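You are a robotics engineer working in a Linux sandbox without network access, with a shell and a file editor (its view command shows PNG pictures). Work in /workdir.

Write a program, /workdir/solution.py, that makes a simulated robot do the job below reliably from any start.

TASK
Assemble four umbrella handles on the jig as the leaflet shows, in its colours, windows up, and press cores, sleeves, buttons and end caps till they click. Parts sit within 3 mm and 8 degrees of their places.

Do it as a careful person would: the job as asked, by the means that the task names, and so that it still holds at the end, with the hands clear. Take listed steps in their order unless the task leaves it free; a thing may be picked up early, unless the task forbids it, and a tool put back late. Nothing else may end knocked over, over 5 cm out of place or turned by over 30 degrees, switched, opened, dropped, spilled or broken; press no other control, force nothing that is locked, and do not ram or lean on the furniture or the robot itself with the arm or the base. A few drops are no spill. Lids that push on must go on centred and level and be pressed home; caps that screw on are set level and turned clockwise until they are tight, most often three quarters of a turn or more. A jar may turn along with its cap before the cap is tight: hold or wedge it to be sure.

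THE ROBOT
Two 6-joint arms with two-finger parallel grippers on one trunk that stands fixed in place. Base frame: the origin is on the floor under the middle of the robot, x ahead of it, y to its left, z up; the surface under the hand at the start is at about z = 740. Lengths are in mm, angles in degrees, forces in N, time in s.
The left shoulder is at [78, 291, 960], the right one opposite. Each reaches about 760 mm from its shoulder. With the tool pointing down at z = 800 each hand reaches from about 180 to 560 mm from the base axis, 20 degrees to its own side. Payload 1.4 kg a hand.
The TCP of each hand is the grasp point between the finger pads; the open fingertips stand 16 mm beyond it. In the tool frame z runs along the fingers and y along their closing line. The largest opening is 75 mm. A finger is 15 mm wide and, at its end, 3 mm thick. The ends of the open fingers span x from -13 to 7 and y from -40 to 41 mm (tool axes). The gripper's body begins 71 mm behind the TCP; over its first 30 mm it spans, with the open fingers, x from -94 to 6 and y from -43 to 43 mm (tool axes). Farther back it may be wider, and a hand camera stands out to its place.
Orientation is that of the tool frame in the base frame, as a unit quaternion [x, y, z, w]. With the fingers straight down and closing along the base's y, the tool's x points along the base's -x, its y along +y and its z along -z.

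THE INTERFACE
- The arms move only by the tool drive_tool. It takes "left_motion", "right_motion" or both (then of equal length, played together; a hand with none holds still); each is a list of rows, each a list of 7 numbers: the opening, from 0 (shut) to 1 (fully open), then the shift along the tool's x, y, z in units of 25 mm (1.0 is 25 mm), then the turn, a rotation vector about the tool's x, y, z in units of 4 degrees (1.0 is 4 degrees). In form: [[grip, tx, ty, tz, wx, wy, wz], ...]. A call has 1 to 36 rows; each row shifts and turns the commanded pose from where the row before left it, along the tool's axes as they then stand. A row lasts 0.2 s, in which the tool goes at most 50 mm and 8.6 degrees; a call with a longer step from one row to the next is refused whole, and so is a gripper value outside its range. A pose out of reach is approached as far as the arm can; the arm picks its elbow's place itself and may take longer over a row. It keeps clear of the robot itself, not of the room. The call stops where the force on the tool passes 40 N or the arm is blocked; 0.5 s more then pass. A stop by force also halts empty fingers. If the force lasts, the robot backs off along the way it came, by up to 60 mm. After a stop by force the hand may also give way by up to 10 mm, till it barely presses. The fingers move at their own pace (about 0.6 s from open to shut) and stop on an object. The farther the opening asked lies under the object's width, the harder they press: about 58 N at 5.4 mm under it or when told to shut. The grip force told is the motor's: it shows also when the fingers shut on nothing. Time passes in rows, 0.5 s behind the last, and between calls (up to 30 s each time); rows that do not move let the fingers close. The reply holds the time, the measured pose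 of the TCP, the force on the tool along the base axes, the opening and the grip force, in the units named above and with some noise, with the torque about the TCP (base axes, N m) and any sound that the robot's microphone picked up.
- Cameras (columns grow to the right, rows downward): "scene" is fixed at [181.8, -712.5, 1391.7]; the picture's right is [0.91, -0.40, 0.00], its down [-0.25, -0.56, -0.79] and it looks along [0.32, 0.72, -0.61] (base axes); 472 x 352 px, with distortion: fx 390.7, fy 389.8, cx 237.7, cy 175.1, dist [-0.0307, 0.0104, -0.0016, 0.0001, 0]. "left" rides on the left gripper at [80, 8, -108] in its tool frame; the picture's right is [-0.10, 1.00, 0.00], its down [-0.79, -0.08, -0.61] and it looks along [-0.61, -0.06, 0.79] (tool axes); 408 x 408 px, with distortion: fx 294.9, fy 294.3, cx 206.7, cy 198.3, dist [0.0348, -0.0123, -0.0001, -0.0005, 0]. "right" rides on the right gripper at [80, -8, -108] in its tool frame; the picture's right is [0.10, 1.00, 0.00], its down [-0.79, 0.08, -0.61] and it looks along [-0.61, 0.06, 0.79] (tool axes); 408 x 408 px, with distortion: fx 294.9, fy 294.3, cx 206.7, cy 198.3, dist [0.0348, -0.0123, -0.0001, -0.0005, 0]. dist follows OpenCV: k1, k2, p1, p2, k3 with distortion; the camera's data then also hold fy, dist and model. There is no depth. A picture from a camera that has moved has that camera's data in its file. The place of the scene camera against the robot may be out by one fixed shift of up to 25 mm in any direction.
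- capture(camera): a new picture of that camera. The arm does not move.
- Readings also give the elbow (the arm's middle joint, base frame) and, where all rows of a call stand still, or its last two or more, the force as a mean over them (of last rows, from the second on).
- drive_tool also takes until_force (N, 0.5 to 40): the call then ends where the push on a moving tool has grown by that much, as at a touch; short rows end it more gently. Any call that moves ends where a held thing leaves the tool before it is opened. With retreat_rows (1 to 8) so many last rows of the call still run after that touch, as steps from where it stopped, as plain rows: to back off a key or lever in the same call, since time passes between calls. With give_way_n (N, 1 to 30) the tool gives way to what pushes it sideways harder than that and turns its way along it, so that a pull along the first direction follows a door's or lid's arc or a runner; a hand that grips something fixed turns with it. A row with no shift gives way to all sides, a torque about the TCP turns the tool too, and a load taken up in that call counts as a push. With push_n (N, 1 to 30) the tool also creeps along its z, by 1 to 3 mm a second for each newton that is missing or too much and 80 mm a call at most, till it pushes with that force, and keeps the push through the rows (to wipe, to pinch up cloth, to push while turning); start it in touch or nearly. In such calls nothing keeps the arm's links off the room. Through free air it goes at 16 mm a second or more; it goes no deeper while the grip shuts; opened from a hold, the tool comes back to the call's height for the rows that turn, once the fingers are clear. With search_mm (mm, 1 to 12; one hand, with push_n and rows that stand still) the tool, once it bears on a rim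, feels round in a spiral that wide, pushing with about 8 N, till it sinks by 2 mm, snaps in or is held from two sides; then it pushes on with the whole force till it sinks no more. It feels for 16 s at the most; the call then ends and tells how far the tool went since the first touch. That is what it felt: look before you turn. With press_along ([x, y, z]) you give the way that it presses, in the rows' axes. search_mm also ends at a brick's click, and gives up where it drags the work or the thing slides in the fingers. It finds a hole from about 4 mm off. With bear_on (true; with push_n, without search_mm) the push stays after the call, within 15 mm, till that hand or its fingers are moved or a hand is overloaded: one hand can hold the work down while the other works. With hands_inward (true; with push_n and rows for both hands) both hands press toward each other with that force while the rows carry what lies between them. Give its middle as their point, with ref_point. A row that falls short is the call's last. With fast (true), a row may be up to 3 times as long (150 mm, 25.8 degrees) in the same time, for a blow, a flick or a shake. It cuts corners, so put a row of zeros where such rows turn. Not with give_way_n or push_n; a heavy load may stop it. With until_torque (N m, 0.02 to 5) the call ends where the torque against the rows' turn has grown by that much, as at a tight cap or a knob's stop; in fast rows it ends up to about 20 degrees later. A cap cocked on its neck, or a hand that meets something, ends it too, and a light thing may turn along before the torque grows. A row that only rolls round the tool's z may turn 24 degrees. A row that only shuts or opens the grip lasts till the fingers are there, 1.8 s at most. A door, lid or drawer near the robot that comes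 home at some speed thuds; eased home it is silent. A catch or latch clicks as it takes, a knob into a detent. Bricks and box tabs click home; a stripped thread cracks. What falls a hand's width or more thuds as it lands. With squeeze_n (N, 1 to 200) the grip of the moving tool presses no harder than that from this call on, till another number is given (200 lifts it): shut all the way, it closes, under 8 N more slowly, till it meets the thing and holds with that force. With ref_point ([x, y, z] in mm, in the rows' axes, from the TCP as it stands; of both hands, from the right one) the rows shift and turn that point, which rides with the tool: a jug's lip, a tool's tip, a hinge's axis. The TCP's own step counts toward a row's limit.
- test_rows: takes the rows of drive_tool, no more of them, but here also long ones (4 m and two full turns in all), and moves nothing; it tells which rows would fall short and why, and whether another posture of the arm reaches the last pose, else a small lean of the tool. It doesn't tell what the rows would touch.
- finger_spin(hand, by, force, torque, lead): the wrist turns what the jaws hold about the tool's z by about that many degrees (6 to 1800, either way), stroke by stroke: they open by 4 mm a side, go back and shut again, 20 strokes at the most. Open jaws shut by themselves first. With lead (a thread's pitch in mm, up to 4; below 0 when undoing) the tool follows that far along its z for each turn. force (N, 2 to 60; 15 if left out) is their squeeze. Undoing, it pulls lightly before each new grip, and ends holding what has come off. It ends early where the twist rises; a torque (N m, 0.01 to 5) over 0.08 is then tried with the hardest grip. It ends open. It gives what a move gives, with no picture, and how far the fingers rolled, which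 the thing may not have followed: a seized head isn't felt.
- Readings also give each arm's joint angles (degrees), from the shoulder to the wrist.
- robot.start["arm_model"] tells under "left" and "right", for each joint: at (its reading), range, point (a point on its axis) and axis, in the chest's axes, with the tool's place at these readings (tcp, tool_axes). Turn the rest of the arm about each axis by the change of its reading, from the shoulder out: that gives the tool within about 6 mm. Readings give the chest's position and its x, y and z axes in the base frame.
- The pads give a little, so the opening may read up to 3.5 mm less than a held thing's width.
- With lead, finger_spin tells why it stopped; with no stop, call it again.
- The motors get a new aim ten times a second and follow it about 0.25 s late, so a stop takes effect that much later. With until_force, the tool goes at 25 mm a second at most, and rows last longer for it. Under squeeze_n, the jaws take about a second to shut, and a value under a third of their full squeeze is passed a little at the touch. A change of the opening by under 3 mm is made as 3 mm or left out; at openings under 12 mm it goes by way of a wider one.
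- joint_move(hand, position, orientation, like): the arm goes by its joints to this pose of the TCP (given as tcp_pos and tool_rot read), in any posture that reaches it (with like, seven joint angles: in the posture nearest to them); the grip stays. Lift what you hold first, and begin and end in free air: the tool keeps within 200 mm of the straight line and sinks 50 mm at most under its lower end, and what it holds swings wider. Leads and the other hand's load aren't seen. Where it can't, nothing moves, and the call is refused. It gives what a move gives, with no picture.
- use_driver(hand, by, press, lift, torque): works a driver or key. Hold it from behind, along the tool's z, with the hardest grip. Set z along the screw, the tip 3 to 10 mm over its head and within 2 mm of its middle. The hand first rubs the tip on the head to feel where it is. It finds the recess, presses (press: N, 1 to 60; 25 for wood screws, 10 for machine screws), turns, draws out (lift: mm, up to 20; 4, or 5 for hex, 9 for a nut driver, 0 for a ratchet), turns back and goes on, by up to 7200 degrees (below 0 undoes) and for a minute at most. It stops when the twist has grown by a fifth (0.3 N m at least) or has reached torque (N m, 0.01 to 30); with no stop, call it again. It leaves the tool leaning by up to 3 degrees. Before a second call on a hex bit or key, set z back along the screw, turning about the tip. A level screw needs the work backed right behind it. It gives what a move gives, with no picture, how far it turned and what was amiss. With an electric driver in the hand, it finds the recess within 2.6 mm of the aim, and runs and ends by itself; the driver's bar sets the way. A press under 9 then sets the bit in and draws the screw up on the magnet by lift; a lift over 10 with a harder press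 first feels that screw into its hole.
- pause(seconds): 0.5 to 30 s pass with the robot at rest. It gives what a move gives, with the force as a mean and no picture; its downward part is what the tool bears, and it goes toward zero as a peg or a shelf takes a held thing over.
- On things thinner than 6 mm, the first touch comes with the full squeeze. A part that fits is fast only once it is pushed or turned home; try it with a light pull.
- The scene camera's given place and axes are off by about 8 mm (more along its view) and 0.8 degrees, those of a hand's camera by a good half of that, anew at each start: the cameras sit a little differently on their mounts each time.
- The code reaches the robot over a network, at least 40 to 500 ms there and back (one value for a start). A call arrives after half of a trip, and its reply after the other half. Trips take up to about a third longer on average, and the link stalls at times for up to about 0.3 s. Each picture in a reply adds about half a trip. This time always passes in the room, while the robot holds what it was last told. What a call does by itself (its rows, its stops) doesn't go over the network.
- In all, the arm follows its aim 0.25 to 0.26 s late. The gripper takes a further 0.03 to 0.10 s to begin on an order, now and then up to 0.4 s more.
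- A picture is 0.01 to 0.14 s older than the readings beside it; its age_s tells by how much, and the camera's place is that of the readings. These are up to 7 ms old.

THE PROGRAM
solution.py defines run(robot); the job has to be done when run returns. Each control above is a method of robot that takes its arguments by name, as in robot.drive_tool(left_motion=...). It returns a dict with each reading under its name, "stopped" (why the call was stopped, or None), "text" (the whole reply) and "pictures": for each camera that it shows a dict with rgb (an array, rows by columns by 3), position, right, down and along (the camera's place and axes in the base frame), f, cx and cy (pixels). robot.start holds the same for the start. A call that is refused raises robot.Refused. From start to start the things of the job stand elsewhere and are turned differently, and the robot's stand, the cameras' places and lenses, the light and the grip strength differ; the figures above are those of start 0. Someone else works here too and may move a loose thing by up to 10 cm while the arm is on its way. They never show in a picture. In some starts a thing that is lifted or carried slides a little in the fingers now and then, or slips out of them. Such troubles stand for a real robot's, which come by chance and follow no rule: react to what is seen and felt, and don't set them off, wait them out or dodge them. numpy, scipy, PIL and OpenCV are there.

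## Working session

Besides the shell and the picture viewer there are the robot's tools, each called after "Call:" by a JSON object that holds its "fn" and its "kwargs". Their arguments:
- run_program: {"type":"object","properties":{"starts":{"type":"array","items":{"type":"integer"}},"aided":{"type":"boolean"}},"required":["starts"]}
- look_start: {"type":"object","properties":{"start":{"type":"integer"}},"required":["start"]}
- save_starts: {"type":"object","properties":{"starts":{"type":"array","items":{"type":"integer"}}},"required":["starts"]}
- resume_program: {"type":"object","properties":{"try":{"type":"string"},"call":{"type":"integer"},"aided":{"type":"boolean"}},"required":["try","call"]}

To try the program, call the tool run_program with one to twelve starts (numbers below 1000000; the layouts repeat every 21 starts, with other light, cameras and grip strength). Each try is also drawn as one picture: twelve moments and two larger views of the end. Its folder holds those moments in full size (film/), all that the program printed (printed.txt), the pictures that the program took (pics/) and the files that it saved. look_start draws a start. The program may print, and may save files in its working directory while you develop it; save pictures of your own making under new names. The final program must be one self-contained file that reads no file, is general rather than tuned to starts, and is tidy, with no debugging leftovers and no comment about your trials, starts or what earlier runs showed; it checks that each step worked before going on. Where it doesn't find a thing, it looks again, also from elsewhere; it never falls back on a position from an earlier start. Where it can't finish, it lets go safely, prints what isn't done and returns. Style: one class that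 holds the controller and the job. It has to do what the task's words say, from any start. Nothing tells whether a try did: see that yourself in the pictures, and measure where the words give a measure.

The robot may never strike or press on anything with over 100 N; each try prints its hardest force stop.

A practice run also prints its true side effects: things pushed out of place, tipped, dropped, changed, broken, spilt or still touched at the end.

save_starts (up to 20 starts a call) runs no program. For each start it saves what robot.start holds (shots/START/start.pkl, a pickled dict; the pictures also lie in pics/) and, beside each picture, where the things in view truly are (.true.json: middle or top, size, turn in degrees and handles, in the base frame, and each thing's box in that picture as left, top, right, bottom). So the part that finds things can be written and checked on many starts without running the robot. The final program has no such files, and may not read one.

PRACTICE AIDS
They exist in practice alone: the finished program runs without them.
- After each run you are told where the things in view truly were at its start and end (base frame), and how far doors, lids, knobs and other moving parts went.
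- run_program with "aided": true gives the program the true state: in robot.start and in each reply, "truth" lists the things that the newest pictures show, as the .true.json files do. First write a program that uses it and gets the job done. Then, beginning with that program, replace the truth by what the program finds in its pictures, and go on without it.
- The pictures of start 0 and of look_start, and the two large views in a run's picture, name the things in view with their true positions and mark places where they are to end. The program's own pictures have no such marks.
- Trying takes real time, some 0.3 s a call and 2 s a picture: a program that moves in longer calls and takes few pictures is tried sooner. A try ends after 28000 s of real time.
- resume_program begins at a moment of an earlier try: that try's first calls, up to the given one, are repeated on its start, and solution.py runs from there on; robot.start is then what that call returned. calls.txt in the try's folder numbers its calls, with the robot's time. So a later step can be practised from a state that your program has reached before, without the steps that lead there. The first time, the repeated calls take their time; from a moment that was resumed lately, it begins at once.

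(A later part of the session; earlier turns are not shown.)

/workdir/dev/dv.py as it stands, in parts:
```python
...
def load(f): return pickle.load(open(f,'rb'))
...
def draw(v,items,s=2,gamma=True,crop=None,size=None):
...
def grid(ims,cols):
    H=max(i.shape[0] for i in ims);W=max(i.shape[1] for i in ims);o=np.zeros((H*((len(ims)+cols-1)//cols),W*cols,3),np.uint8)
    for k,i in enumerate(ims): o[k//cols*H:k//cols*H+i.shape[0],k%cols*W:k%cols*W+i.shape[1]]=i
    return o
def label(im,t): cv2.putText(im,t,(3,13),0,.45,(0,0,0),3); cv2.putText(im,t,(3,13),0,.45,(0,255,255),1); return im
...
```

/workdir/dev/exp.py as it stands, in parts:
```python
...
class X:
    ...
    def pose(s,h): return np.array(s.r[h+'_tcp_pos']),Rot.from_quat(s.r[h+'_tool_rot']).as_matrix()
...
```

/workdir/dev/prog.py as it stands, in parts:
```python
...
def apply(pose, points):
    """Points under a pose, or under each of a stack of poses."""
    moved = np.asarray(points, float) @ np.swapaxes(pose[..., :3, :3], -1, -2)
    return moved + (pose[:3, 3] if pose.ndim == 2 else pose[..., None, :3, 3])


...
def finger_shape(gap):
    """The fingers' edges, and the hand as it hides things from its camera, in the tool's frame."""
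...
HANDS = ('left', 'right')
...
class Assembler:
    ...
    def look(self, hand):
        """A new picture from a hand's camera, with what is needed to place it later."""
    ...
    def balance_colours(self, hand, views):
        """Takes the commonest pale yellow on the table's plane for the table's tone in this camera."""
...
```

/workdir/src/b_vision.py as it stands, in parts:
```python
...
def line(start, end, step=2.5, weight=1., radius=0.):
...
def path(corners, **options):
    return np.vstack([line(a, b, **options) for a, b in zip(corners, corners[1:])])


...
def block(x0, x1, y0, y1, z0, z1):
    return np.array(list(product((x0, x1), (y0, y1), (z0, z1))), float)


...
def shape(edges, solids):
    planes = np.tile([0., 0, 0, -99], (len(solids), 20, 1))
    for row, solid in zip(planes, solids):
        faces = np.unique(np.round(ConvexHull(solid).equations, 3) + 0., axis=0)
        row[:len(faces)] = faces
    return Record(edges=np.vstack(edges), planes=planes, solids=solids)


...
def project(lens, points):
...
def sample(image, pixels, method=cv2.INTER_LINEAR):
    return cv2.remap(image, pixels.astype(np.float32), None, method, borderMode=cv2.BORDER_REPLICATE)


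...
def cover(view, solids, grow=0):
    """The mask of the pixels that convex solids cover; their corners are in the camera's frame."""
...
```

```bash
cd /workdir && cat dev/ex.py && cat solution.py && cat dev/mock.py dev/dv.py dev/sum.sh build.py tmp/v1.py tmp/f6.py tmp/m3.py
```

```text
import sys;sys.path.insert(0,'/workdir/dev')
from dv import *
S={'left':1,'right':-1}
def polar(h,r,az,z,p,roll=0): return tool_at(h,60+r*np.cos(np.radians(az)),S[h]*(300+r*np.sin(np.radians(az))),z,p,roll*S[h])
def quiet(): sys.stdout=open('out.txt','w',buffering=1)
class Proxy:
    """counts calls, keeps truth"""
    def __init__(s,r): s.r=r; s.n=0; s.start=r.start; s.Refused=r.Refused; s.truth=r.start.get('truth') or []; s.all=list(s.truth)
    def __getattr__(s,k):
        f=getattr(s.r,k)
        def g(**a):
            s.n+=1; r=f(**a)
            if k=='capture' and r.get('truth'):
                s.truth=r['truth']
                for t in s.truth: s.all=[o for o in s.all if not(o['name']==t['name'] and norm(np.subtract(t['centre'],o['centre']))<10)]+[t]
            if k!='capture':
                tx=r['text']
                ex=[l for l in tx.split('\n') if l and not l.startswith(('time_s','left_','right_','chest','truth','right joints allow','left joints allow','stops so far','head pan'))]
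                ks=[k for k in r if not k.startswith(('time_s','left','right','chest','truth','stop','text','pictures','head'))]
                if ex or (ks and ks!=['heard']): print('   [%d] REPLY'%s.n,ex,ks)
            return r
        return g
class X(Assembler):
    def __init__(s,robot):
        quiet(); Assembler.__init__(s,Proxy(robot)); s.last=None; s.npic=0; s.log=[]
    def read(s,r):
        Assembler.read(s,r)
        if hasattr(s,'log'): s.log.append(dict(n=s.robot.n,t=r['time_s'],**{h:(a.command.copy(),a.joints.copy(),a.step_lag.copy(),r[h+'_force']) for h,a in s.arms.items()}))
        return r
    def snap(s,h,name,view=None):
        v=view or s.look(h); a=s.arms[h]
        pickle.dump(dict(pic=v.lens,h=h,gap=a.gap,c=a.command,q=a.joints,truth=s.robot.truth,pose=v.pose,camera=a.camera,jig=s.jig,grip=a.grip,table=a.table,n=s.robot.n),open('cap_%03d_%s.pkl'%(s.npic,name),'wb')); s.npic+=1
        return v
    def save(s,name):
        d={k:v for k,v in s.__dict__.items() if k not in('robot','reply','last','log','view')}; d['_all']=s.robot.all; d['_n']=s.robot.n
        pickle.dump(d,open('state_%s.pkl'%name,'wb')); pickle.dump(s.log,open('log.pkl','wb')); print('STATE',name,'call',s.robot.n,'t',s.reply['time_s'])
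    @classmethod
    def restore(cls,robot,f):
        quiet(); s=cls.__new__(cls); s.last=None; d=load(f); s.robot=Proxy(robot); s.robot.all=d.pop('_all'); s.robot.n=d.pop('_n'); s.__dict__.update(d); s.log=[]; s.reply={'time_s':0}
        K=part_kinds()
        for k in K: s.kinds[k].__dict__.update(K[k].__dict__)
        return s
    def setup(s):
        for h in HANDS: s.take_command(h,inverse(h,around(h,270,0,980))[0])
        V={h:[] for h in HANDS}; pickle.dump(s.robot.start,open('start.pkl','wb'))
        for k,(r,az,z,p,roll) in enumerate([(230,-28,930,-12,0),(230,15,930,-12,0),(230,50,930,-12,0),(370,38,940,0,0),(470,26,950,18,0),(470,4,950,18,0),(370,8,940,0,0),(370,-22,940,0,0),(470,-18,950,18,0),(435,-20,885,0,90),(330,0,930,0,0)]):
            s.drive({h:[(inverse(h,around(h,r,az,z,p)@turn('z',roll*S[h]))[0],1)] for h in HANDS},1)
            for h in HANDS: V[h].append(s.snap(h,'survey'))
        s.drive({h:[(inverse(h,polar(h,260,25,950,0))[0],1)] for h in HANDS},1)
        for h in HANDS:
            s.calibrate_camera(h,V[h][:7]); s.balance_colours(h,V[h]); ok=False
            for x,y,z,p,yaw in [(400,-10,900,-10,None),(470,-40,850,20,None),(450,50,860,25,0),(380,20,840,25,0),(500,20,900,20,None)]:
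                if h=='left': y=140-y
                if s.angles(h,tool_at(h,x,y,z,p,yaw=yaw))[1]<0: continue
                s.travel(h,tool_at(h,x,y,z,p,yaw=yaw)); v=s.snap(h,'jig')
                r=s.sight_jig(v) if ok else s.find_jig(v); ok|=r
                if not r: print(h,'JIG FAILED',ok)
            s.park(h)
    def settle(s,h,*a,**k):
        n=s.robot.n; r=Assembler.settle(s,h,*a,**k); print('   settle %.2f in %d'%(r,s.robot.n-n)); return r
    def press(s,h,d):
        p=s.tool(h)[:3,3]; r=Assembler.press(s,h,d); print('   press',r,'at',s.force,'of %.1f'%norm(s.strongest(h,s.arms[h].joints,d,0)),s.tool(h)[:3,3]-p); return r
    def off(s,h):
        o=s.offset(h,s.slot); a=s.arms[h]; return '%.1f (%.1f %.1f) r%s'%(o[0],*o[1],np.round(untwist(inv(s.jig)@s.tool(h)@a.grip)[3:],1))
    def slide(s,h,slot,goal):
        o=s.off(h); r=Assembler.slide(s,h,slot,goal); print('   slide',o,'->',s.off(h)); return r
    def nudge(s,h,*a): Assembler.nudge(s,h,*a); print('   nudge',a[1:],s.off(h) if s.arms[h].held else '')
    def true_things(s,n):
        import json
        T=[]
        for t in sum([json.load(open(f))['things'] for f in glob.glob(f'/workdir/shots/{n%21}/pics/*.true.json')],[])+s.robot.all:
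            if 'holder' not in t['name'] and not any(t['name']==o['name'] and norm(np.subtract(t['centre'],o['centre']))<5 for o in T): T.append(t)
        caps=np.array(sorted([t['centre'] for t in T if t['name']=='end cap'],key=lambda c:c[1])); J=s.jig[:3,3]; off=np.array([J[0]-round((J[0]-20)/50)*50-20,J[1]-round((J[1]-20)/50)*50-20,0])
        for t in T:
            k=t['name'].split()[-1]; yaw=t['yaw']+(180 if k in('core','sleeve') else 0)
            if k=='cap':
                if len(caps)<2: continue
                d=caps[-1]-caps[0]; yaw=np.degrees(np.arctan2(-d[0],d[1]))
            P=shift(*t['centre']+off)@turn('z',yaw)@shift(-5*(k=='core'))
            if k in('catch','button') and t['tilt'] not in(0,180): continue
            s.things.append(Record(kind=s.kinds[k],colour=t['name'].split()[0],pose=P,doubt=spread([5,5,2],[1,1,3]),slot=None))
    def look(s,h):
        s.view=Assembler.look(s,h); return s.view
    def keep(s,name,**k):
        v=s.view; a=s.arms[v.hand]; s.npic+=1
        pickle.dump(dict(pic=v.lens,h=v.hand,gap=a.gap,truth=s.robot.truth,pose=v.pose,camera=a.camera,jig=s.jig,grip=a.grip,table=a.table,n=s.robot.n,**k),open('cap_%03d_%s.pkl'%(s.npic,name),'wb'))
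    def locate(s,th,v):
        P=th.pose; q=Assembler.locate(s,th,v); print('   locate %s Q %.2f'%(th.kind.name,q),untwist(inv(P)@th.pose)); s.keep('loc_'+th.kind.name,thing=th.pose); return q
    def check_grip(s,v):
        a=s.arms[v.hand]; P=a.first_grip; q=Assembler.check_grip(s,v); print('   grip gap %.1f Q %.2f'%(a.gap,q),untwist(inv(P)@a.grip),'' if P is a.first_grip else 'SLID'); s.keep('grip_'+a.held.kind.name); return q
    def sight_jig(s,v,b=None):
        P=inv(v.pose)@s.jig; s.last=None; r=Assembler.sight_jig(s,v,b); print('   jig',r,'Q %.2f'%(s.last.quality if s.last else 0),untwist(inv(P)@inv(v.pose)@s.jig)); return r
    def near_truth(s,name,p):
        T=[t for t in s.robot.truth if t['name'].endswith(name) and norm(t['centre']-p)<45]
        return [(t['centre'],t['yaw'],t['tilt']) for t in T]
    def rel(s,h,T=None): return untwist(inv(s.jig if T is None else T)@s.tool(h)@s.arms[h].grip)
    def tr(s,name):
        p=s.jig[:3,3]; return [(t['centre'],t['yaw'],t['tilt']) for t in s.robot.truth if t['name'].endswith(name) and abs(t['centre'][0]-p[0]+50)<90 and abs(t['centre'][1]-p[1])<170]
import sys;sys.path.insert(0,'/workdir/dev')
from ex import *
import traceback
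def one(s,name,slot):
    kind=s.kinds[name]; T=np.array([s.seat(kind,slot,kind.short)]); s.slot=slot
    while True:
        P=[(s.plan(th,T,final=True),th) for th in s.things if th.kind is kind and th.slot is None]; P=[p for p in P if p[0]]
        if not P: print('NO PLAN',name,slot); return False
        plan,th=min(P,key=lambda p:p[0].cost+(norm(p[1].pose[:2,3]-s.jig[:2,3])>110)); h=plan.hand; a=s.arms[h]
        print('==',name,slot,h,'cost %.1f'%plan.cost,untwist(plan.grasp@DOWN),th.pose[:3,3],'call',s.robot.n)
        s.park('left' if h=='right' else 'right')
        s.pick(th,plan); p=s.seat(kind,slot)[:3,3]; tr=lambda:s.near_truth(name,p)
        if abs(a.gap-plan.width+1.2)<2: break
        print('MISSED',a.gap); a.held=None; s.things=[t for t in s.things if t is not th]
    s.travel(h,shift(z=12)@s.aim(h,slot,kind.clear)); s.sight(h)
    if kind.round: s.move(h,[s.aim(h,slot,kind.clear)],.3)
    s.move(h,[s.aim(h,slot,kind.entry+9)],.25); s.sight(h); s.save('%s%d'%(name,slot))
    c=s.clicks; aside=s.enter(h,slot); print('  entered',aside); left=s.advance(h,slot,aside); ok=True
    if name!='catch': ok=s.clicks>c or s.press(h,s.axes(kind))
    s.look(h); s.keep('in_'+name); print('  in',ok,s.off(h),tr())
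    s.let_go(h); s.look(h); s.keep('open_'+name); print('  open',tr())
    a.opening=min(75,a.opening+8*kind.round); s.move(h,[shift(z=30)@s.tool(h)],.3); v=s.look(h); s.keep('after_'+name); s.sight_jig(v,kind.shape.planes@inv(inv(v.pose)@s.seat(kind,slot)))
    th.pose,th.doubt=s.seat(kind,slot),spread(1,4); s.locate(th,v); print('  after',tr())
    if name=='button' and not ok:
        s.set_fingers(h,0); R=frame(s.tool(h)[:3,:3]); at=lambda z:pinch(R,s.seat(kind,slot,z+4.2)[:3,3])
        s.move(h,[at(5)],.25); s.settle(h,at(4),(1,1,1.5,3,3,3)); s.move(h,[at(-1)],.1); print('  tip',s.tool(h)[:3,3]-at(0)[:3,3])
        ok=s.press(h,s.axes(kind));  print('  tip',s.tool(h)[:3,3]-at(0)[:3,3]); a.opening=50; s.move(h,[shift(z=35)@s.tool(h)],.3); s.look(h); s.keep('after_button'); print('  after',tr()); ok=True
    s.note_mounted(th,slot); return ok
def run(robot):
    s=X(robot); s.setup(); s.true_things(int(os.getcwd().split('start')[-1]) if 'start' in os.getcwd() else 0); s.save('setup')
    try:
        for name in s.kinds:
            if name=='cap' and not any(t.kind.name=='cap' for t in s.things):
                s.travel('left',around('left',400,10,900)); s.look('left'); keep=s.things; s.things=[]; s.true_things(int(os.getcwd().split('start')[-1])); s.things=keep+[t for t in s.things if t.kind.name=='cap']
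            if not one(s,name,2): break
    except RuntimeError: traceback.print_exc(file=sys.stdout)
    s.save('end')
import sys,os;sys.path.insert(0,'/workdir/dev')
from dv import *
import json,runpy
class Mock:
    class Refused(Exception): pass
    def __init__(s,n=0):
        s.start=load(f'/workdir/shots/{n}/start.pkl'); s.t=0
        s.start['truth']=sum([json.load(open(f))['things'] for f in glob.glob(f'/workdir/shots/{n}/pics/*.true.json')],[])
        s.l={h:np.delete(s.start[h+'_joint angles'],2) for h in HANDS}; s.c={h:s.l[h].copy() for h in HANDS}; s.g={h:75. for h in HANDS}
        s.m={h:inv(forward(h,s.l[h])[0])@campose(s.start['pictures'][h]) for h in HANDS}
    def q(s,h): return (s.l[h]+FLEX*s.c[h])/(1+FLEX)
    def rep(s):
        s.t+=.6; r=dict(stopped=None,text='',time_s=s.t)
        for h in HANDS:
            r.update({h+'_joint angles':np.insert(s.q(h),2,0).round(1).tolist(),h+'_tcp_pos':forward(h,s.q(h))[0][:3,3].round(1).tolist(),h+'_finger_gap':s.g[h],h+'_force':[0,0,0],h+'_grasp_force':0})
        return r
    def aim(s,h,T):
        q,m=inverse(h,T)
        if m<-9: print('MOCK out of reach',h,q)
        s.c[h]=q; F=FRICTION*(1+FLEX); s.l[h]=np.clip(s.l[h],q-F[0],q-F[1])
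    def drive_tool(s,**k):
        for h in HANDS:
            R=k.get(h+'_motion')
            if R is None: continue
            assert 1<=len(R)<=36; json.dumps(k)
            for r in R:
                assert norm(r[1:4])<=2 and norm(r[4:])<=2.15 and 0<=r[0]<=1,r
                s.aim(h,forward(h,s.c[h])[0]@twist(np.array(r[1:])*[25,25,25,4,4,4])); s.g[h]=r[0]*75 or 32; s.t+=.2
        return s.rep()
    def joint_move(s,hand,position,orientation): s.aim(hand,frame(Rotation.from_quat(orientation).as_matrix(),position)); return s.rep()
    def pause(s,seconds): return s.rep()
    def capture(s,camera):
        p=dict(s.start['pictures'][camera])
        if camera!='scene':
            T=forward(camera,s.q(camera))[0]@s.m[camera]; p.update(position=T[:3,3],right=T[:3,0],down=T[:3,1],along=T[:3,2])
        return dict(stopped=None,text='',pictures={camera:p},truth=s.start['truth'])
if __name__=='__main__':
    os.makedirs('/workdir/tmp/mock',exist_ok=True); os.chdir('/workdir/tmp/mock'); m=Mock(int(sys.argv[1]) if len(sys.argv)>1 else 0)
    runpy.run_path('/workdir/solution.py')['run'](m); import resource; print("mock time",m.t,"MB",resource.getrusage(0).ru_maxrss//1024)
import os; os.environ["OPENBLAS_NUM_THREADS"]="1"
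import sys,pickle,glob,inspect,time
from prog import *
cv2.setNumThreads(1)
np.set_printoptions(precision=2,suppress=True,linewidth=200)
def load(f): return pickle.load(open(f,'rb'))
def campose(p): return frame(Rotation.from_matrix(np.c_[p['right'],p['down'],p['along']]).as_matrix(),p['position'])
NOM={'right':twist([80.37,-8.28,-107.76,-30.58,-27.75,81.13]),'left':twist([78.79,7.66,-107.94,-28.45,-31.37,91.8])}
def draw(v,items,s=2,gamma=True,crop=None,size=None):
    im=v.lens['rgb'][:,:,::-1]
    if gamma: im=(255*(im/255.)**.6).astype(np.uint8)
    im=cv2.resize(np.ascontiguousarray(im),None,fx=s,fy=s,interpolation=cv2.INTER_CUBIC)
    for it in items:
        T,m=it[:2]; col=it[2] if len(it)>2 else (0,255,0)
        e=visible(v,T,m,it[3] if len(it)>3 else None)[0]
        for u in project(v.lens,apply(T,e[:,:3])): cv2.circle(im,tuple(np.round(((u+.5)*s-.5)*16).astype(int)),11,col,-1,cv2.LINE_AA,4)
    if size:
        c=project(v.lens,items[0][0][:3,3]) if crop is None else np.array(crop)
        im=cv2.getRectSubPix(im,(size,size),tuple(map(float,c*s)))
    return np.ascontiguousarray(im[::-1,::-1])
def grid(ims,cols):
    H=max(i.shape[0] for i in ims);W=max(i.shape[1] for i in ims);o=np.zeros((H*((len(ims)+cols-1)//cols),W*cols,3),np.uint8)
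    for k,i in enumerate(ims): o[k//cols*H:k//cols*H+i.shape[0],k%cols*W:k%cols*W+i.shape[1]]=i
    return o
def label(im,t): cv2.putText(im,t,(3,13),0,.45,(0,0,0),3); cv2.putText(im,t,(3,13),0,.45,(0,255,255),1); return im
def shapefit(items,build,fixed=(),widths=(2,1.5,1,1,1),sd=1.,par=None):
    """items: dict(v,T,T0,cov,[blk]); optimises poses T and the keyword parameters of build"""
    p0={k:v.default for k,v in inspect.signature(build).parameters.items()}; p0.update(par or {}); par=dict(p0); names=[k for k in par if k not in fixed]; N=len(names)
    for w in widths:
        m=build(**par); ms=[build(**{**par,k:par[k]+1e-3}) for k in names]
        H=np.eye(N)/sd**2; g=np.array([p0[k]-par[k] for k in names])/sd**2; back=[]; allr=[]
        for d in items:
            v,T=d['v'],d['T']; e,ix=visible(v,T,m,d.get('blk'))
            if len(e)<8: continue
            u,n,Jp=outline(v,T,e); r,q=match(v,u,n,w); Js=[]
            for m2 in ms:
                if len(m2.edges)!=len(m.edges): Js.append(0*r); continue
                de=(m2.edges-m.edges)[ix]/1e-3; dirn=(e[:,:3]-m.edges[ix,:3])/np.where(e[:,6:7]==0,1,e[:,6:7])
                Js.append((Jp[:,:3]*(de[:,:3]+dirn*de[:,6:7])).sum(1))
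            Js=np.stack(Js,1); ww=e[:,7]*q/(1+(2*r/w)**2)/(.7*w)**2; I=inv(d['cov'])
            A=Jp.T@(Jp*ww[:,None])+I; B=Jp.T@(Js*ww[:,None]); b=Jp.T@(ww*r)+I@untwist(inv(T)@d['T0'])
            H+=Js.T@(Js*ww[:,None])-B.T@inv(A)@B; g+=Js.T@(ww*r)-B.T@inv(A)@b; back.append((d,A,B,b)); allr.append(np.c_[ix,r,q])
            d['Q']=e[:,7]@(q*np.exp(-.5*(r/.8)**2))/e[:,7].sum()
        s=np.linalg.solve(H,g)
        for k,x in zip(names,s): par[k]+=x
        for d,A,B,b in back: d['T']=d['T']@twist(np.linalg.solve(A,b-B@s))
    print(', '.join('%s=%.2f'%(k,par[k]) for k in par)); print('  sd',np.sqrt(np.diag(inv(H)))); print('  Q',np.percentile([d.get('Q',0) for d in items],[0,10,50,90]))
    return par,np.vstack(allr)
#!/bin/bash
# dev/sum.sh run pattern starts...
r=$1; pat=$2; shift; shift
for s in "$@"; do echo "#### $s"; grep -E "$pat" /workdir/runs/${r}_start$s/out.txt | sed -e 's/np.float64//; s/array//; s/   slide //; s/  */ /g' | cut -c1-130; done
import glob,sys
src=''.join(open(f).read() for f in sorted(glob.glob('/workdir/src/[a-z]_*.py')))
open('/workdir/dev/prog.py','w').write(src.rstrip()+'\n')
if 'final' in sys.argv: open('/workdir/solution.py','w').write(src.rstrip()+'\n')
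import sys;sys.path.insert(0,'/workdir/dev')
from dv import *
def view(f):
    d=load(f); v=prepare(d['pic'],d['table']); v.pose=d['pose']; v.blockers=finger_shape(d['gap']).planes@d['camera']; return d,v
if __name__=='__main__':
    out,s,cols,size=sys.argv[1],float(sys.argv[2]),int(sys.argv[3]),int(sys.argv[4]); ims=[]
    for pat in sys.argv[5:]:
        for f in sorted(glob.glob(pat)):
            d,v=view(f); c=project(v.lens,apply(inv(d['camera']),(0,0,12)))
            ims.append(label(draw(v,[],s,crop=c,size=size),f.split('/')[1][4:]+' '+f.split('/')[-1][4:-4]))
    cv2.imwrite(out,grid(ims,cols))
import sys;sys.path.insert(0,'/workdir/dev')
from dv import *
O=load('/workdir/tmp/small.pkl'); K=part_kinds()
def colour_mask(v,colour):
    if colour=='beige':
        y=v.tone[...,2]; bg=cv2.medianBlur(np.clip(y*400+20,20,50).astype(np.uint8),61).astype(np.float32)/400-.05
        t=v.tone.copy(); t[...,2]-=bg; t[...,1]-=.5*bg
        return painted(t,colour)
    return painted(v.tone,colour)
def recognise(v,kind,mask,pixel,floor,w):
    ys,xs=np.nonzero(mask); size=int(2.2*max(np.ptp(xs),np.ptp(ys)))+10; win=np.array([int(pixel[0]-size/2),int(pixel[1]-size/2),size])
    m=np.zeros((size,size),bool); m[ys-win[1],xs-win[0]]=True; C=inv(v.pose); H=[]
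    def iou(T): 
        s=silhouette(v,T,kind.shape,win); return (s&m).sum()/(s|m).sum(),s
    for ri,rest in enumerate(kind.rests):
        p=on_level(v,pixel,floor+rest[2,3])[0]
        for yaw in range(0,180 if (ri==0 or len(kind.symmetries)>2) else 360,15):
            T=C@shift(p[0],p[1],floor)@turn('z',yaw)@rest; s=iou(T)[1]
            if not s.any(): continue
            yy,xx=np.nonzero(s); d=(pixel-win[:2]-[xx.mean(),yy.mean()])*T[2,3]/v.lens['f']; T=shift(*d)@T
            H.append((iou(T)[0],ri,T))
    H.sort(key=lambda h:-h[0]); R=[]; vs=sharpen(v,*w)
    for i0,ri,T in H[:5]:
        A=adjoint(inv(frame((v.pose@T)[:3,:3]))); cov=A@spread([6,6,2.5],[1.5,1.5,10])@A.T
        r=fit(vs,kind.shape,T,cov,widths=(2.5,2,1.4,1,1)); r.iou=iou(r.pose)[0]; r.rest=ri; r.T0=T; r.cov=cov; r.v=vs; r.score=r.iou+.4*r.quality; R.append(r)
    return max(R,key=lambda r:r.score)
items={'catch':[],'button':[]}; ims=[]
for o in O:
    t=o['t']; k=t['name'].split()[-1]; col=t['name'].split()[0]; v=prepare(o['pic'],o['table']); v.pose=o['pose']; v.blockers=o['blockers']
    B=[b for b in blobs(v,colour_mask(v,col),746) if norm(b.pixel-o['u'])<30 and 60<b.area<900]
    if not B: print('none',o['s'],t['name'],t['centre'],o['z']); continue
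    b=min(B,key=lambda b:norm(b.pixel-o['u'])); t0=time.time()
    r=recognise(v,K[k],b.mask,b.pixel,t['foot_top_z'][0],(.35,3.5) if col in('beige','white') else (.7,1)); T=v.pose@r.pose
    ye=(np.degrees(np.arctan2(T[1,0],T[0,0]))-t['yaw']+90)%180-90; tilt=np.degrees(np.arccos(abs(T[2,2])))
    bad=abs(tilt-min(t['tilt'],180-t['tilt']))>10 or (t['tilt']==0 and abs(ye)>5) or r.iou<.7
    if bad: print(o['s'],t['name'],t['centre'],t['tilt'],'z%.0f area %.0f iou %.2f Q %.2f rest %d yaw err %.1f'%(o['z'],b.area,r.iou,r.quality,r.rest,ye),T[:3,3]-t['centre'],'%.2fs'%(time.time()-t0))
    else: items[k].append(dict(v=r.v,T=r.pose,T0=r.T0,cov=r.cov,iou=r.iou,Q=r.quality,ye=ye if t['tilt']==0 else 0,dz=T[2,3]-t['centre'][2],o=o))
for k,I in items.items(): print(k,len(I),*['%s %.2f+-%.2f'%(n,np.mean([d[n] for d in I]),np.std([d[n] for d in I])) for n in('iou','Q','ye','dz')])
if 'fit' in sys.argv:
    I=[d for d in items['catch'] if d['o']['z']<215]; par,_=shapefit(I,catch_shape,fixed=('half','low'),widths=(1.5,1.2,1,1,1))
    cv2.imwrite('/workdir/tmp/a.png',grid([draw(d['v'],[(d['T'],catch_shape(**par))],s=d['T'][2,3]/45,size=200,gamma=False) for d in I[::2][:24]],8))
    I=[d for d in items['button'] if d['o']['z']<215]; par,_=shapefit(I,button_shape,fixed=('hy',),widths=(1.5,1.2,1,1,1))
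from v1 import *
from replay import *
E=load('dev/est011.pkl'); ims=[]
X,Y=np.meshgrid(np.arange(780,170,-2.),np.arange(680,-620,-2.),indexing='ij'); G=np.stack([X,Y,0*X+745],-1)
for s in (4,17):
    A,D=replay(s); A.errors,A.doubt,cams=E[s]; V=[d['v'] for d in D if 'survey' in d['f']]
    for h in HANDS: A.balance_colours(h,[v for v in V if v.hand==h])
    out=np.zeros(X.shape+(3,)); best=np.zeros(X.shape)
    for v in V:
        P=apply(inv(v.pose),G); u=project(v.lens,P); hand=cover(v,[apply(inv(A.arms[v.hand].camera),q) for q in finger_shape(v.gap).solids],3)
        ok=(P[...,2]>50)&(u>0).all(-1)&(u<407).all(-1)&(sample(hand.astype(np.uint8),u,0)==0)&(norm(P[...,:2],axis=-1)<1.1*P[...,2])
        w=ok*(v.pose[2,3]-745)/norm(P,axis=-1)**2; m=w>best; best[m]=w[m]; out[m]=sample(v.rgb,u)[m]
    ims.append(np.clip(out[...,::-1]*1.15,0,255).astype(np.uint8))
cv2.imwrite('tmp/a.png',cv2.resize(grid(ims,1),None,fx=1.9,fy=1.9))
```

View /workdir/tmp/a.png

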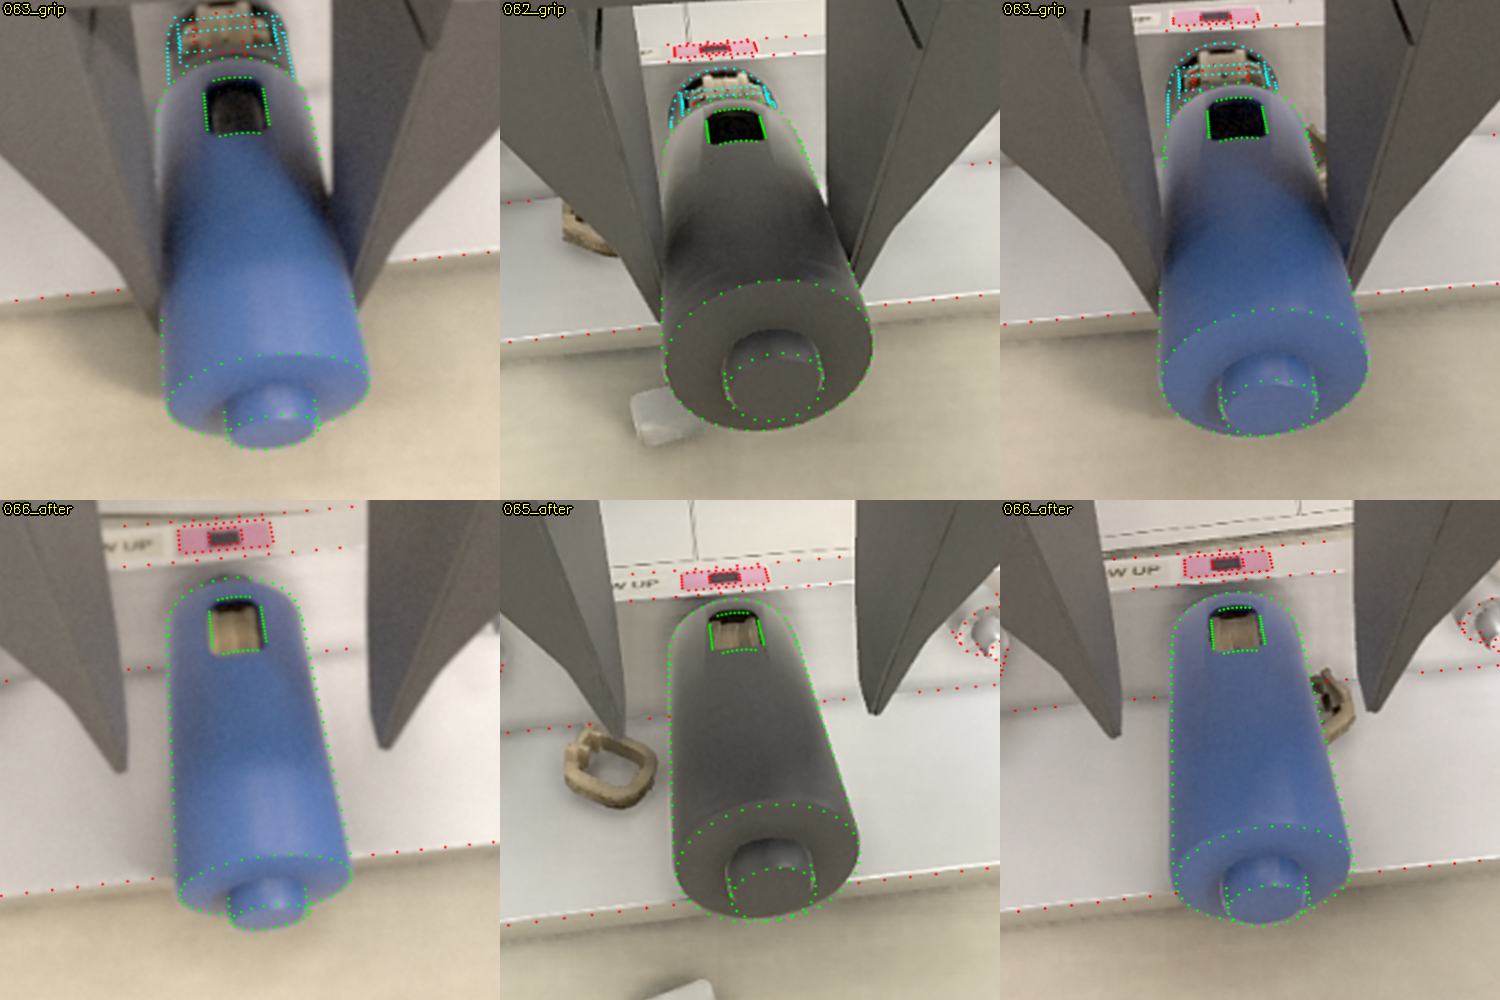

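```bash
cd /workdir && cat tmp/v8.py dev/replay.py; ls runs/021_start6 | head -80 | tr '\n' ' '; ls start0/pics; python - <<'E'
import json
d=json.load(open('/workdir/shots/0/pics/000_scene.true.json'))
for t in d['things']: print(t)
print([k for k in d])
E
```

```text
from v1 import *
K=part_kinds(); ims=[]; J=jig_shape()
for s in (6,16,18):
    F=sorted(glob.glob(f'runs/021_start{s}/cap_*_sleeve.pkl')); F=[f for f in F if 'grip' in f][-1:]+[f for f in F if 'after' in f][:1]
    for f in F:
        d,v=view(f); Jp=inv(v.pose)@d['jig']; T=inv(d['camera'])@d['grip']
        if 'after' in f: T=Jp@shift(-55.6,-40,0)
        b=K['sleeve'].shape.planes@inv(T)
        ims.append(label(draw(v,[(T,K['sleeve'].shape),(Jp,J,(0,0,255),b),(Jp@shift(-41.8,-40,0),K['core'].shape,(255,255,0),b)],s=2.2,size=500,gamma=True),f.split('/')[-1][4:-11]))
cv2.imwrite('tmp/a.png',grid(ims[::2]+ims[1::2],3))
import sys;sys.path.insert(0,'/workdir/dev')
from dv import *
JP={2:(520,120),4:(520,20),9:(470,70),12:(520,20),15:(520,120),17:(520,20),19:(520,120),7:(470,70),0:(520,70)}
def alltruth(D):
    T=[]
    for d in D:
        for t in d['truth'] or []:
            if not any(t['name']==o['name'] and norm(np.subtract(t['centre'],o['centre']))<4 for o in T): T.append(t)
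    return T
class Fake:
    def __init__(s,start): s.start=start
    def capture(s,camera): return dict(pictures={camera:s.d['pic']})
def replay(s,run='011',cls=Assembler):
    D=[dict(load(f),f=f) for f in sorted(glob.glob(f'/workdir/runs/{run}_start{s}/cap*'))]
    A=cls(Fake(load(f'/workdir/runs/{run}_start{s}/start.pkl')))
    for d in D:
        A.robot.d=d; a=A.arms[d['h']]; a.command=d['c']; a.gap=d['gap']; d['v']=A.look(d['h'])
    for h in HANDS: A.calibrate_camera(h,[d['v'] for d in D if d['h']==h][:6])
    return A,D
if __name__=='__main__':
  out={}
  for s in (2,4,7,9,12,15,17,19):
    A,D=replay(s); Q=[]
    for h in HANDS:
        Dh=[d for d in D if d['h']==h]; v=Dh[5]['v'] if h=='left' else [d for d in Dh if 'jig' in d['f']][1]['v']
        A.note_joints(h,v.joints); A.place_view(v); G,H=A.expect_jig(v)
        st=[inv(v.pose)@shift(*JP[s],PEG_HEIGHT)@twist([dx,dy,dz,0,0,a]) for dx in(-15,15) for dy in(-15,15) for dz in(-8,8) for a in(-4,0,4)]
        r=max((fit(v,A.jig_shape,G,H@A.doubt@H.T*2,reach=25,widths=(5,4,3,2,1.4,1),start=T) for T in st),key=lambda r:r.quality*r.support**.3); A.learn(v,r); Q.append(r.quality)
        for d in Dh:
            A.note_joints(h,d['v'].joints); A.place_view(d['v']); A.last=None; ok=A.sight_jig(d['v'])
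            if A.last: Q.append(A.last.quality)
        A.note_joints(h,v.joints+50)
    print(s,untwist(A.jig),' '.join('%.2f'%q for q in Q))
    for d in D: A.place_view(d['v'])
    out[s]=(A.errors,A.doubt,{h:A.arms[h].camera for h in HANDS})
  pickle.dump(out,open('/workdir/dev/est011.pkl','wb'))
calls.txt cap_000_survey.pkl cap_001_survey.pkl cap_002_survey.pkl cap_003_survey.pkl cap_004_survey.pkl cap_005_survey.pkl cap_006_survey.pkl cap_007_survey.pkl cap_008_survey.pkl cap_009_survey.pkl cap_010_survey.pkl cap_011_survey.pkl cap_012_survey.pkl cap_013_survey.pkl cap_014_survey.pkl cap_015_survey.pkl cap_016_survey.pkl cap_017_survey.pkl cap_018_survey.pkl cap_019_survey.pkl cap_020_survey.pkl cap_021_survey.pkl cap_022_jig.pkl cap_023_jig.pkl cap_024_jig.pkl cap_025_jig.pkl cap_026_jig.pkl cap_027_jig.pkl cap_028_jig.pkl cap_029_jig.pkl cap_030_jig.pkl cap_032_loc_core.pkl cap_033_loc_core.pkl cap_034_loc_core.pkl cap_035_grip_core.pkl cap_036_grip_core.pkl cap_037_grip_core.pkl cap_038_grip_core.pkl cap_039_grip_core.pkl cap_040_in_core.pkl cap_041_open_core.pkl cap_042_after_core.pkl cap_043_loc_core.pkl cap_044_loc_catch.pkl cap_045_loc_catch.pkl cap_046_loc_catch.pkl cap_047_grip_catch.pkl cap_048_grip_catch.pkl cap_049_grip_catch.pkl cap_050_grip_catch.pkl cap_051_grip_catch.pkl cap_052_in_catch.pkl cap_053_open_catch.pkl cap_054_after_catch.pkl cap_055_loc_catch.pkl cap_056_loc_sleeve.pkl cap_057_loc_sleeve.pkl cap_058_loc_sleeve.pkl cap_059_grip_sleeve.pkl cap_060_grip_sleeve.pkl cap_061_grip_sleeve.pkl cap_062_grip_sleeve.pkl cap_063_grip_sleeve.pkl cap_064_in_sleeve.pkl cap_065_open_sleeve.pkl cap_066_after_sleeve.pkl cap_067_loc_sleeve.pkl film film.png log.pkl out.txt pics printed.txt solution.py start.pkl state_catch2.pkl state_core2.pkl state_end.pkl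 state_setup.pkl 000_left.json
000_left.png
000_right.json
000_right.png
000_scene.json
000_scene.png
{'name': 'beige catch', 'centre': [616.0, 19.0, 753.0], 'size': [17.0, 23.0, 26.0], 'yaw': 52.0, 'tilt': 0, 'foot_top_z': [740.0, 766.0], 'box': [267, 171, 275, 181]}
{'name': 'beige catch', 'centre': [355.0, -44.0, 753.0], 'size': [17.0, 23.0, 26.0], 'yaw': -135.0, 'tilt': 0, 'foot_top_z': [740.0, 766.0], 'box': [182, 212, 192, 224]}
{'name': 'beige catch', 'centre': [635.0, -330.0, 753.0], 'size': [17.0, 23.0, 26.0], 'yaw': -26.0, 'tilt': 0, 'foot_top_z': [740.0, 766.0], 'box': [353, 260, 363, 273]}
{'name': 'beige catch', 'centre': [497.0, 8.0, 761.0], 'size': [17.0, 23.0, 26.0], 'yaw': 150.0, 'tilt': 0, 'foot_top_z': [748.0, 774.0], 'box': [229, 183, 236, 193]}
{'name': 'sprung core', 'centre': [351.0, -144.0, 767.0], 'size': [34.0, 34.0, 54.0], 'yaw': 177.0, 'tilt': 90, 'foot_top_z': [750.0, 784.0], 'box': [186, 233, 213, 252]}
{'name': 'sprung core', 'centre': [348.0, -206.0, 767.0], 'size': [34.0, 34.0, 54.0], 'yaw': 177.0, 'tilt': 90, 'foot_top_z': [750.0, 784.0], 'box': [195, 254, 222, 273]}
{'name': 'sprung core', 'centre': [345.0, -268.0, 767.0], 'size': [34.0, 34.0, 54.0], 'yaw': 177.0, 'tilt': 90, 'foot_top_z': [750.0, 784.0], 'box': [203, 276, 233, 297]}
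{'name': 'sprung core', 'centre': [341.0, -330.0, 767.0], 'size': [34.0, 34.0, 54.0], 'yaw': 177.0, 'tilt': 90, 'foot_top_z': [750.0, 784.0], 'box': [214, 301, 244, 324]}
{'name': 'black grip sleeve', 'centre': [336.0, 396.0, 770.0], 'size': [40.0, 39.0, 84.0], 'yaw': 167.0, 'tilt': 90, 'foot_top_z': [750.0, 790.0], 'box': [123, 121, 149, 134]}
{'name': 'blue grip sleeve', 'centre': [363.0, 517.0, 770.0], 'size': [40.0, 39.0, 84.0], 'yaw': 167.0, 'tilt': 90, 'foot_top_z': [750.0, 790.0], 'box': [124, 105, 150, 114]}
{'name': 'pink grip sleeve', 'centre': [349.0, 456.0, 770.0], 'size': [40.0, 39.0, 84.0], 'yaw': 167.0, 'tilt': 90, 'foot_top_z': [750.0, 790.0], 'box': [123, 112, 149, 124]}
{'name': 'teal grip sleeve', 'centre': [322.0, 335.0, 770.0], 'size': [40.0, 39.0, 84.0], 'yaw': 167.0, 'tilt': 90, 'foot_top_z': [750.0, 790.0], 'box': [123, 131, 151, 147]}
{'name': 'red button', 'centre': [415.0, -322.0, 744.0], 'size': [17.0, 12.0, 8.0], 'yaw': -58.0, 'tilt': 180, 'foot_top_z': [740.0, 749.0], 'box': [257, 299, 267, 309]}
{'name': 'white button', 'centre': [357.0, -4.0, 744.0], 'size': [17.0, 12.0, 8.0], 'yaw': 171.0, 'tilt': 0, 'foot_top_z': [740.0, 749.0], 'box': [179, 208, 186, 214]}
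{'name': 'black button', 'centre': [412.0, -166.0, 744.0], 'size': [17.0, 12.0, 8.0], 'yaw': 124.0, 'tilt': 0, 'foot_top_z': [740.0, 749.0], 'box': [224, 245, 234, 253]}
{'name': 'yellow button', 'centre': [431.0, 58.0, 744.0], 'size': [17.0, 12.0, 8.0], 'yaw': -56.0, 'tilt': 0, 'foot_top_z': [740.0, 749.0], 'box': [199, 186, 206, 192]}
['time_s', 'things']
```

```bash
cd /workdir && cat > dev/sv.py <<'E'
import sys;sys.path.insert(0,'/workdir/dev')
from dv import *
import json
SETS={0:'020',1:'020',3:'020',5:'020',8:'020',10:'020',11:'020',13:'020',14:'020',2:'021',4:'021',6:'021',16:'021',18:'021',7:'011',9:'011',12:'011',15:'011',17:'011',19:'011'}
class Fake:
    def __init__(s,start): s.start=start
    def capture(s,camera): return dict(pictures={camera:s.d['pic']})
def truth(s,D=()):
    T=[]
    for t in sum([json.load(open(f))['things'] for f in glob.glob(f'/workdir/shots/{s%21}/pics/*.true.json')],[])+sum([d['truth'] or [] for d in D],[]):
        if not any(t['name']==o['name'] and norm(np.subtract(t['centre'],o['centre']))<5 for o in T): T.append(t)
    return T
def survey(s,run=None,cls=None):
    run=run or SETS[s]; R=f'/workdir/runs/{run}_start{s}/'
    D=[dict(load(f),f=f) for f in sorted(glob.glob(R+'cap*')) if 'survey' in f or 'jig' in f]
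    A=(cls or Assembler)(Fake(load(R+'start.pkl')))
    if run=='011':
        e,dd,cams=load('/workdir/dev/est011.pkl')[s]
        for h in HANDS: A.arms[h].camera=cams[h]
    else:
        st=load(R+'state_setup.pkl'); e,dd=st['errors'],st['doubt']
        for h in HANDS: A.arms[h].camera=st['arms'][h].camera; A.arms[h].table=st['arms'][h].table
    A.errors,A.doubt=e,dd; V=[]
    for d in D:
        A.robot.d=d; a=A.arms[d['h']]; a.command=d['c']; a.gap=d['gap']; v=A.look(d['h']); v.f=d['f']; V.append(v)
    if run=='011':
        for h in HANDS: A.balance_colours(h,[v for v in V if v.hand==h])
    return A,V,truth(s,D)
def mosaic(A,V,x0=170,x1=780,y0=-620,y1=680,step=2.,z=745):
    X,Y=np.meshgrid(np.arange(x1,x0,-step),np.arange(y1,y0,-step),indexing='ij'); G=np.stack([X,Y,0*X+z],-1)
    out=np.zeros(X.shape+(3,)); best=np.zeros(X.shape)
    for v in V:
        P=apply(inv(v.pose),G); u=project(v.lens,P); hand=cover(v,[apply(inv(A.arms[v.hand].camera),q) for q in finger_shape(v.gap).solids],3)
        ok=(P[...,2]>50)&(u>0).all(-1)&(u<407).all(-1)&(sample(hand.astype(np.uint8),u,0)==0)&(norm(P[...,:2],axis=-1)<1.1*P[...,2])
        w=ok*(v.pose[2,3]-z)/norm(P,axis=-1)**2; m=w>best; best[m]=w[m]; out[m]=sample(v.rgb,u)[m]
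    return np.ascontiguousarray(np.clip(out[...,::-1]*1.15,0,255).astype(np.uint8))
E
cat > tmp/s1.py <<'E'
from v1 import *
from sv import *
ims=[]
for s in (5,18):
    A,V,T=survey(s); ims.append(mosaic(A,V)); print(s,[(t['name'],t['centre'],t['size'],t['yaw']) for t in T if 'holder' in t['name'] or 'leaf' in t['name'] or 'cart' in t['name']])
cv2.imwrite('tmp/a.png',cv2.resize(grid(ims,1),None,fx=1.8,fy=1.8))
E
python tmp/s1.py
```

```text
5 []
18 []
```

View /workdir/tmp/a.png

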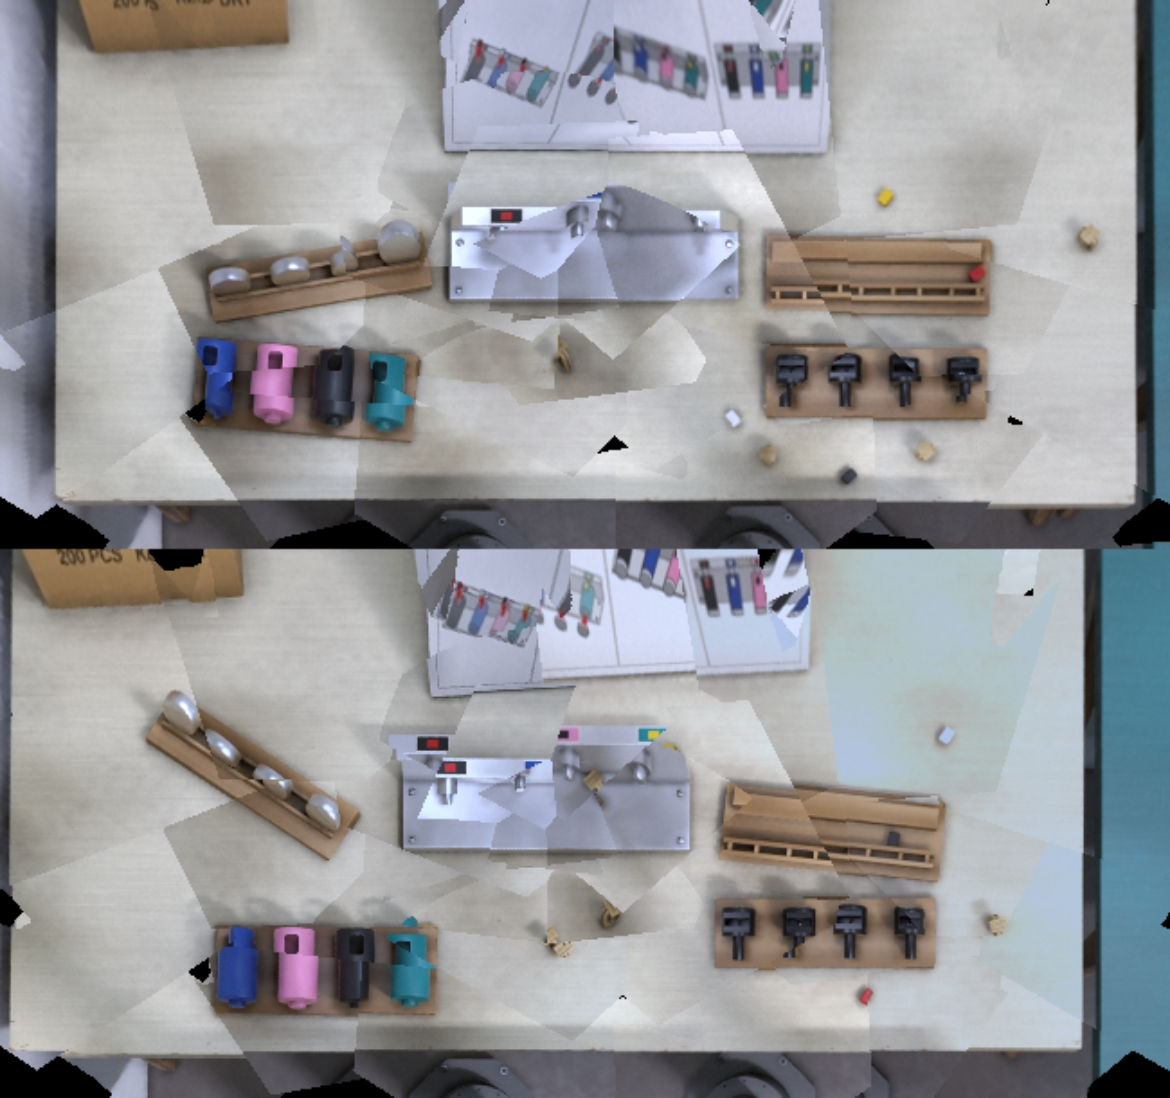

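```bash
cd /workdir && cat > tmp/s2.py <<'E'
from v1 import *
from sv import *
A,V,T=survey(18); ims=[]
def crops(V,p,n,s,size):
    L=[]
    for v in V:
        P=apply(inv(v.pose),p); u=project(v.lens,P)
        if P[2]>50 and (u>70).all() and (u<338).all() and u[1]<330: L.append((P[2],v,u))
    return [label(draw(v,[(np.eye(4),shape([line((0,0,-9),(1,0,-9))],[block(0,1,0,1,-9,-8)]))],s=s*z/250,crop=u,size=size,gamma=False),'%s z%.0f'%(v.f.split('/')[-1][4:7],z)) for z,v,u in sorted(L,key=lambda l:l[0])[:n]]
ims=crops(V,np.array([462,-250,750.]),3,1.7,500)+crops(V,np.array([530,400,765.]),3,1.7,500)
cv2.imwrite('tmp/a.png',grid([i[60:440] for i in ims],3))
E
python tmp/s2.py
```

```text
(no output)
```

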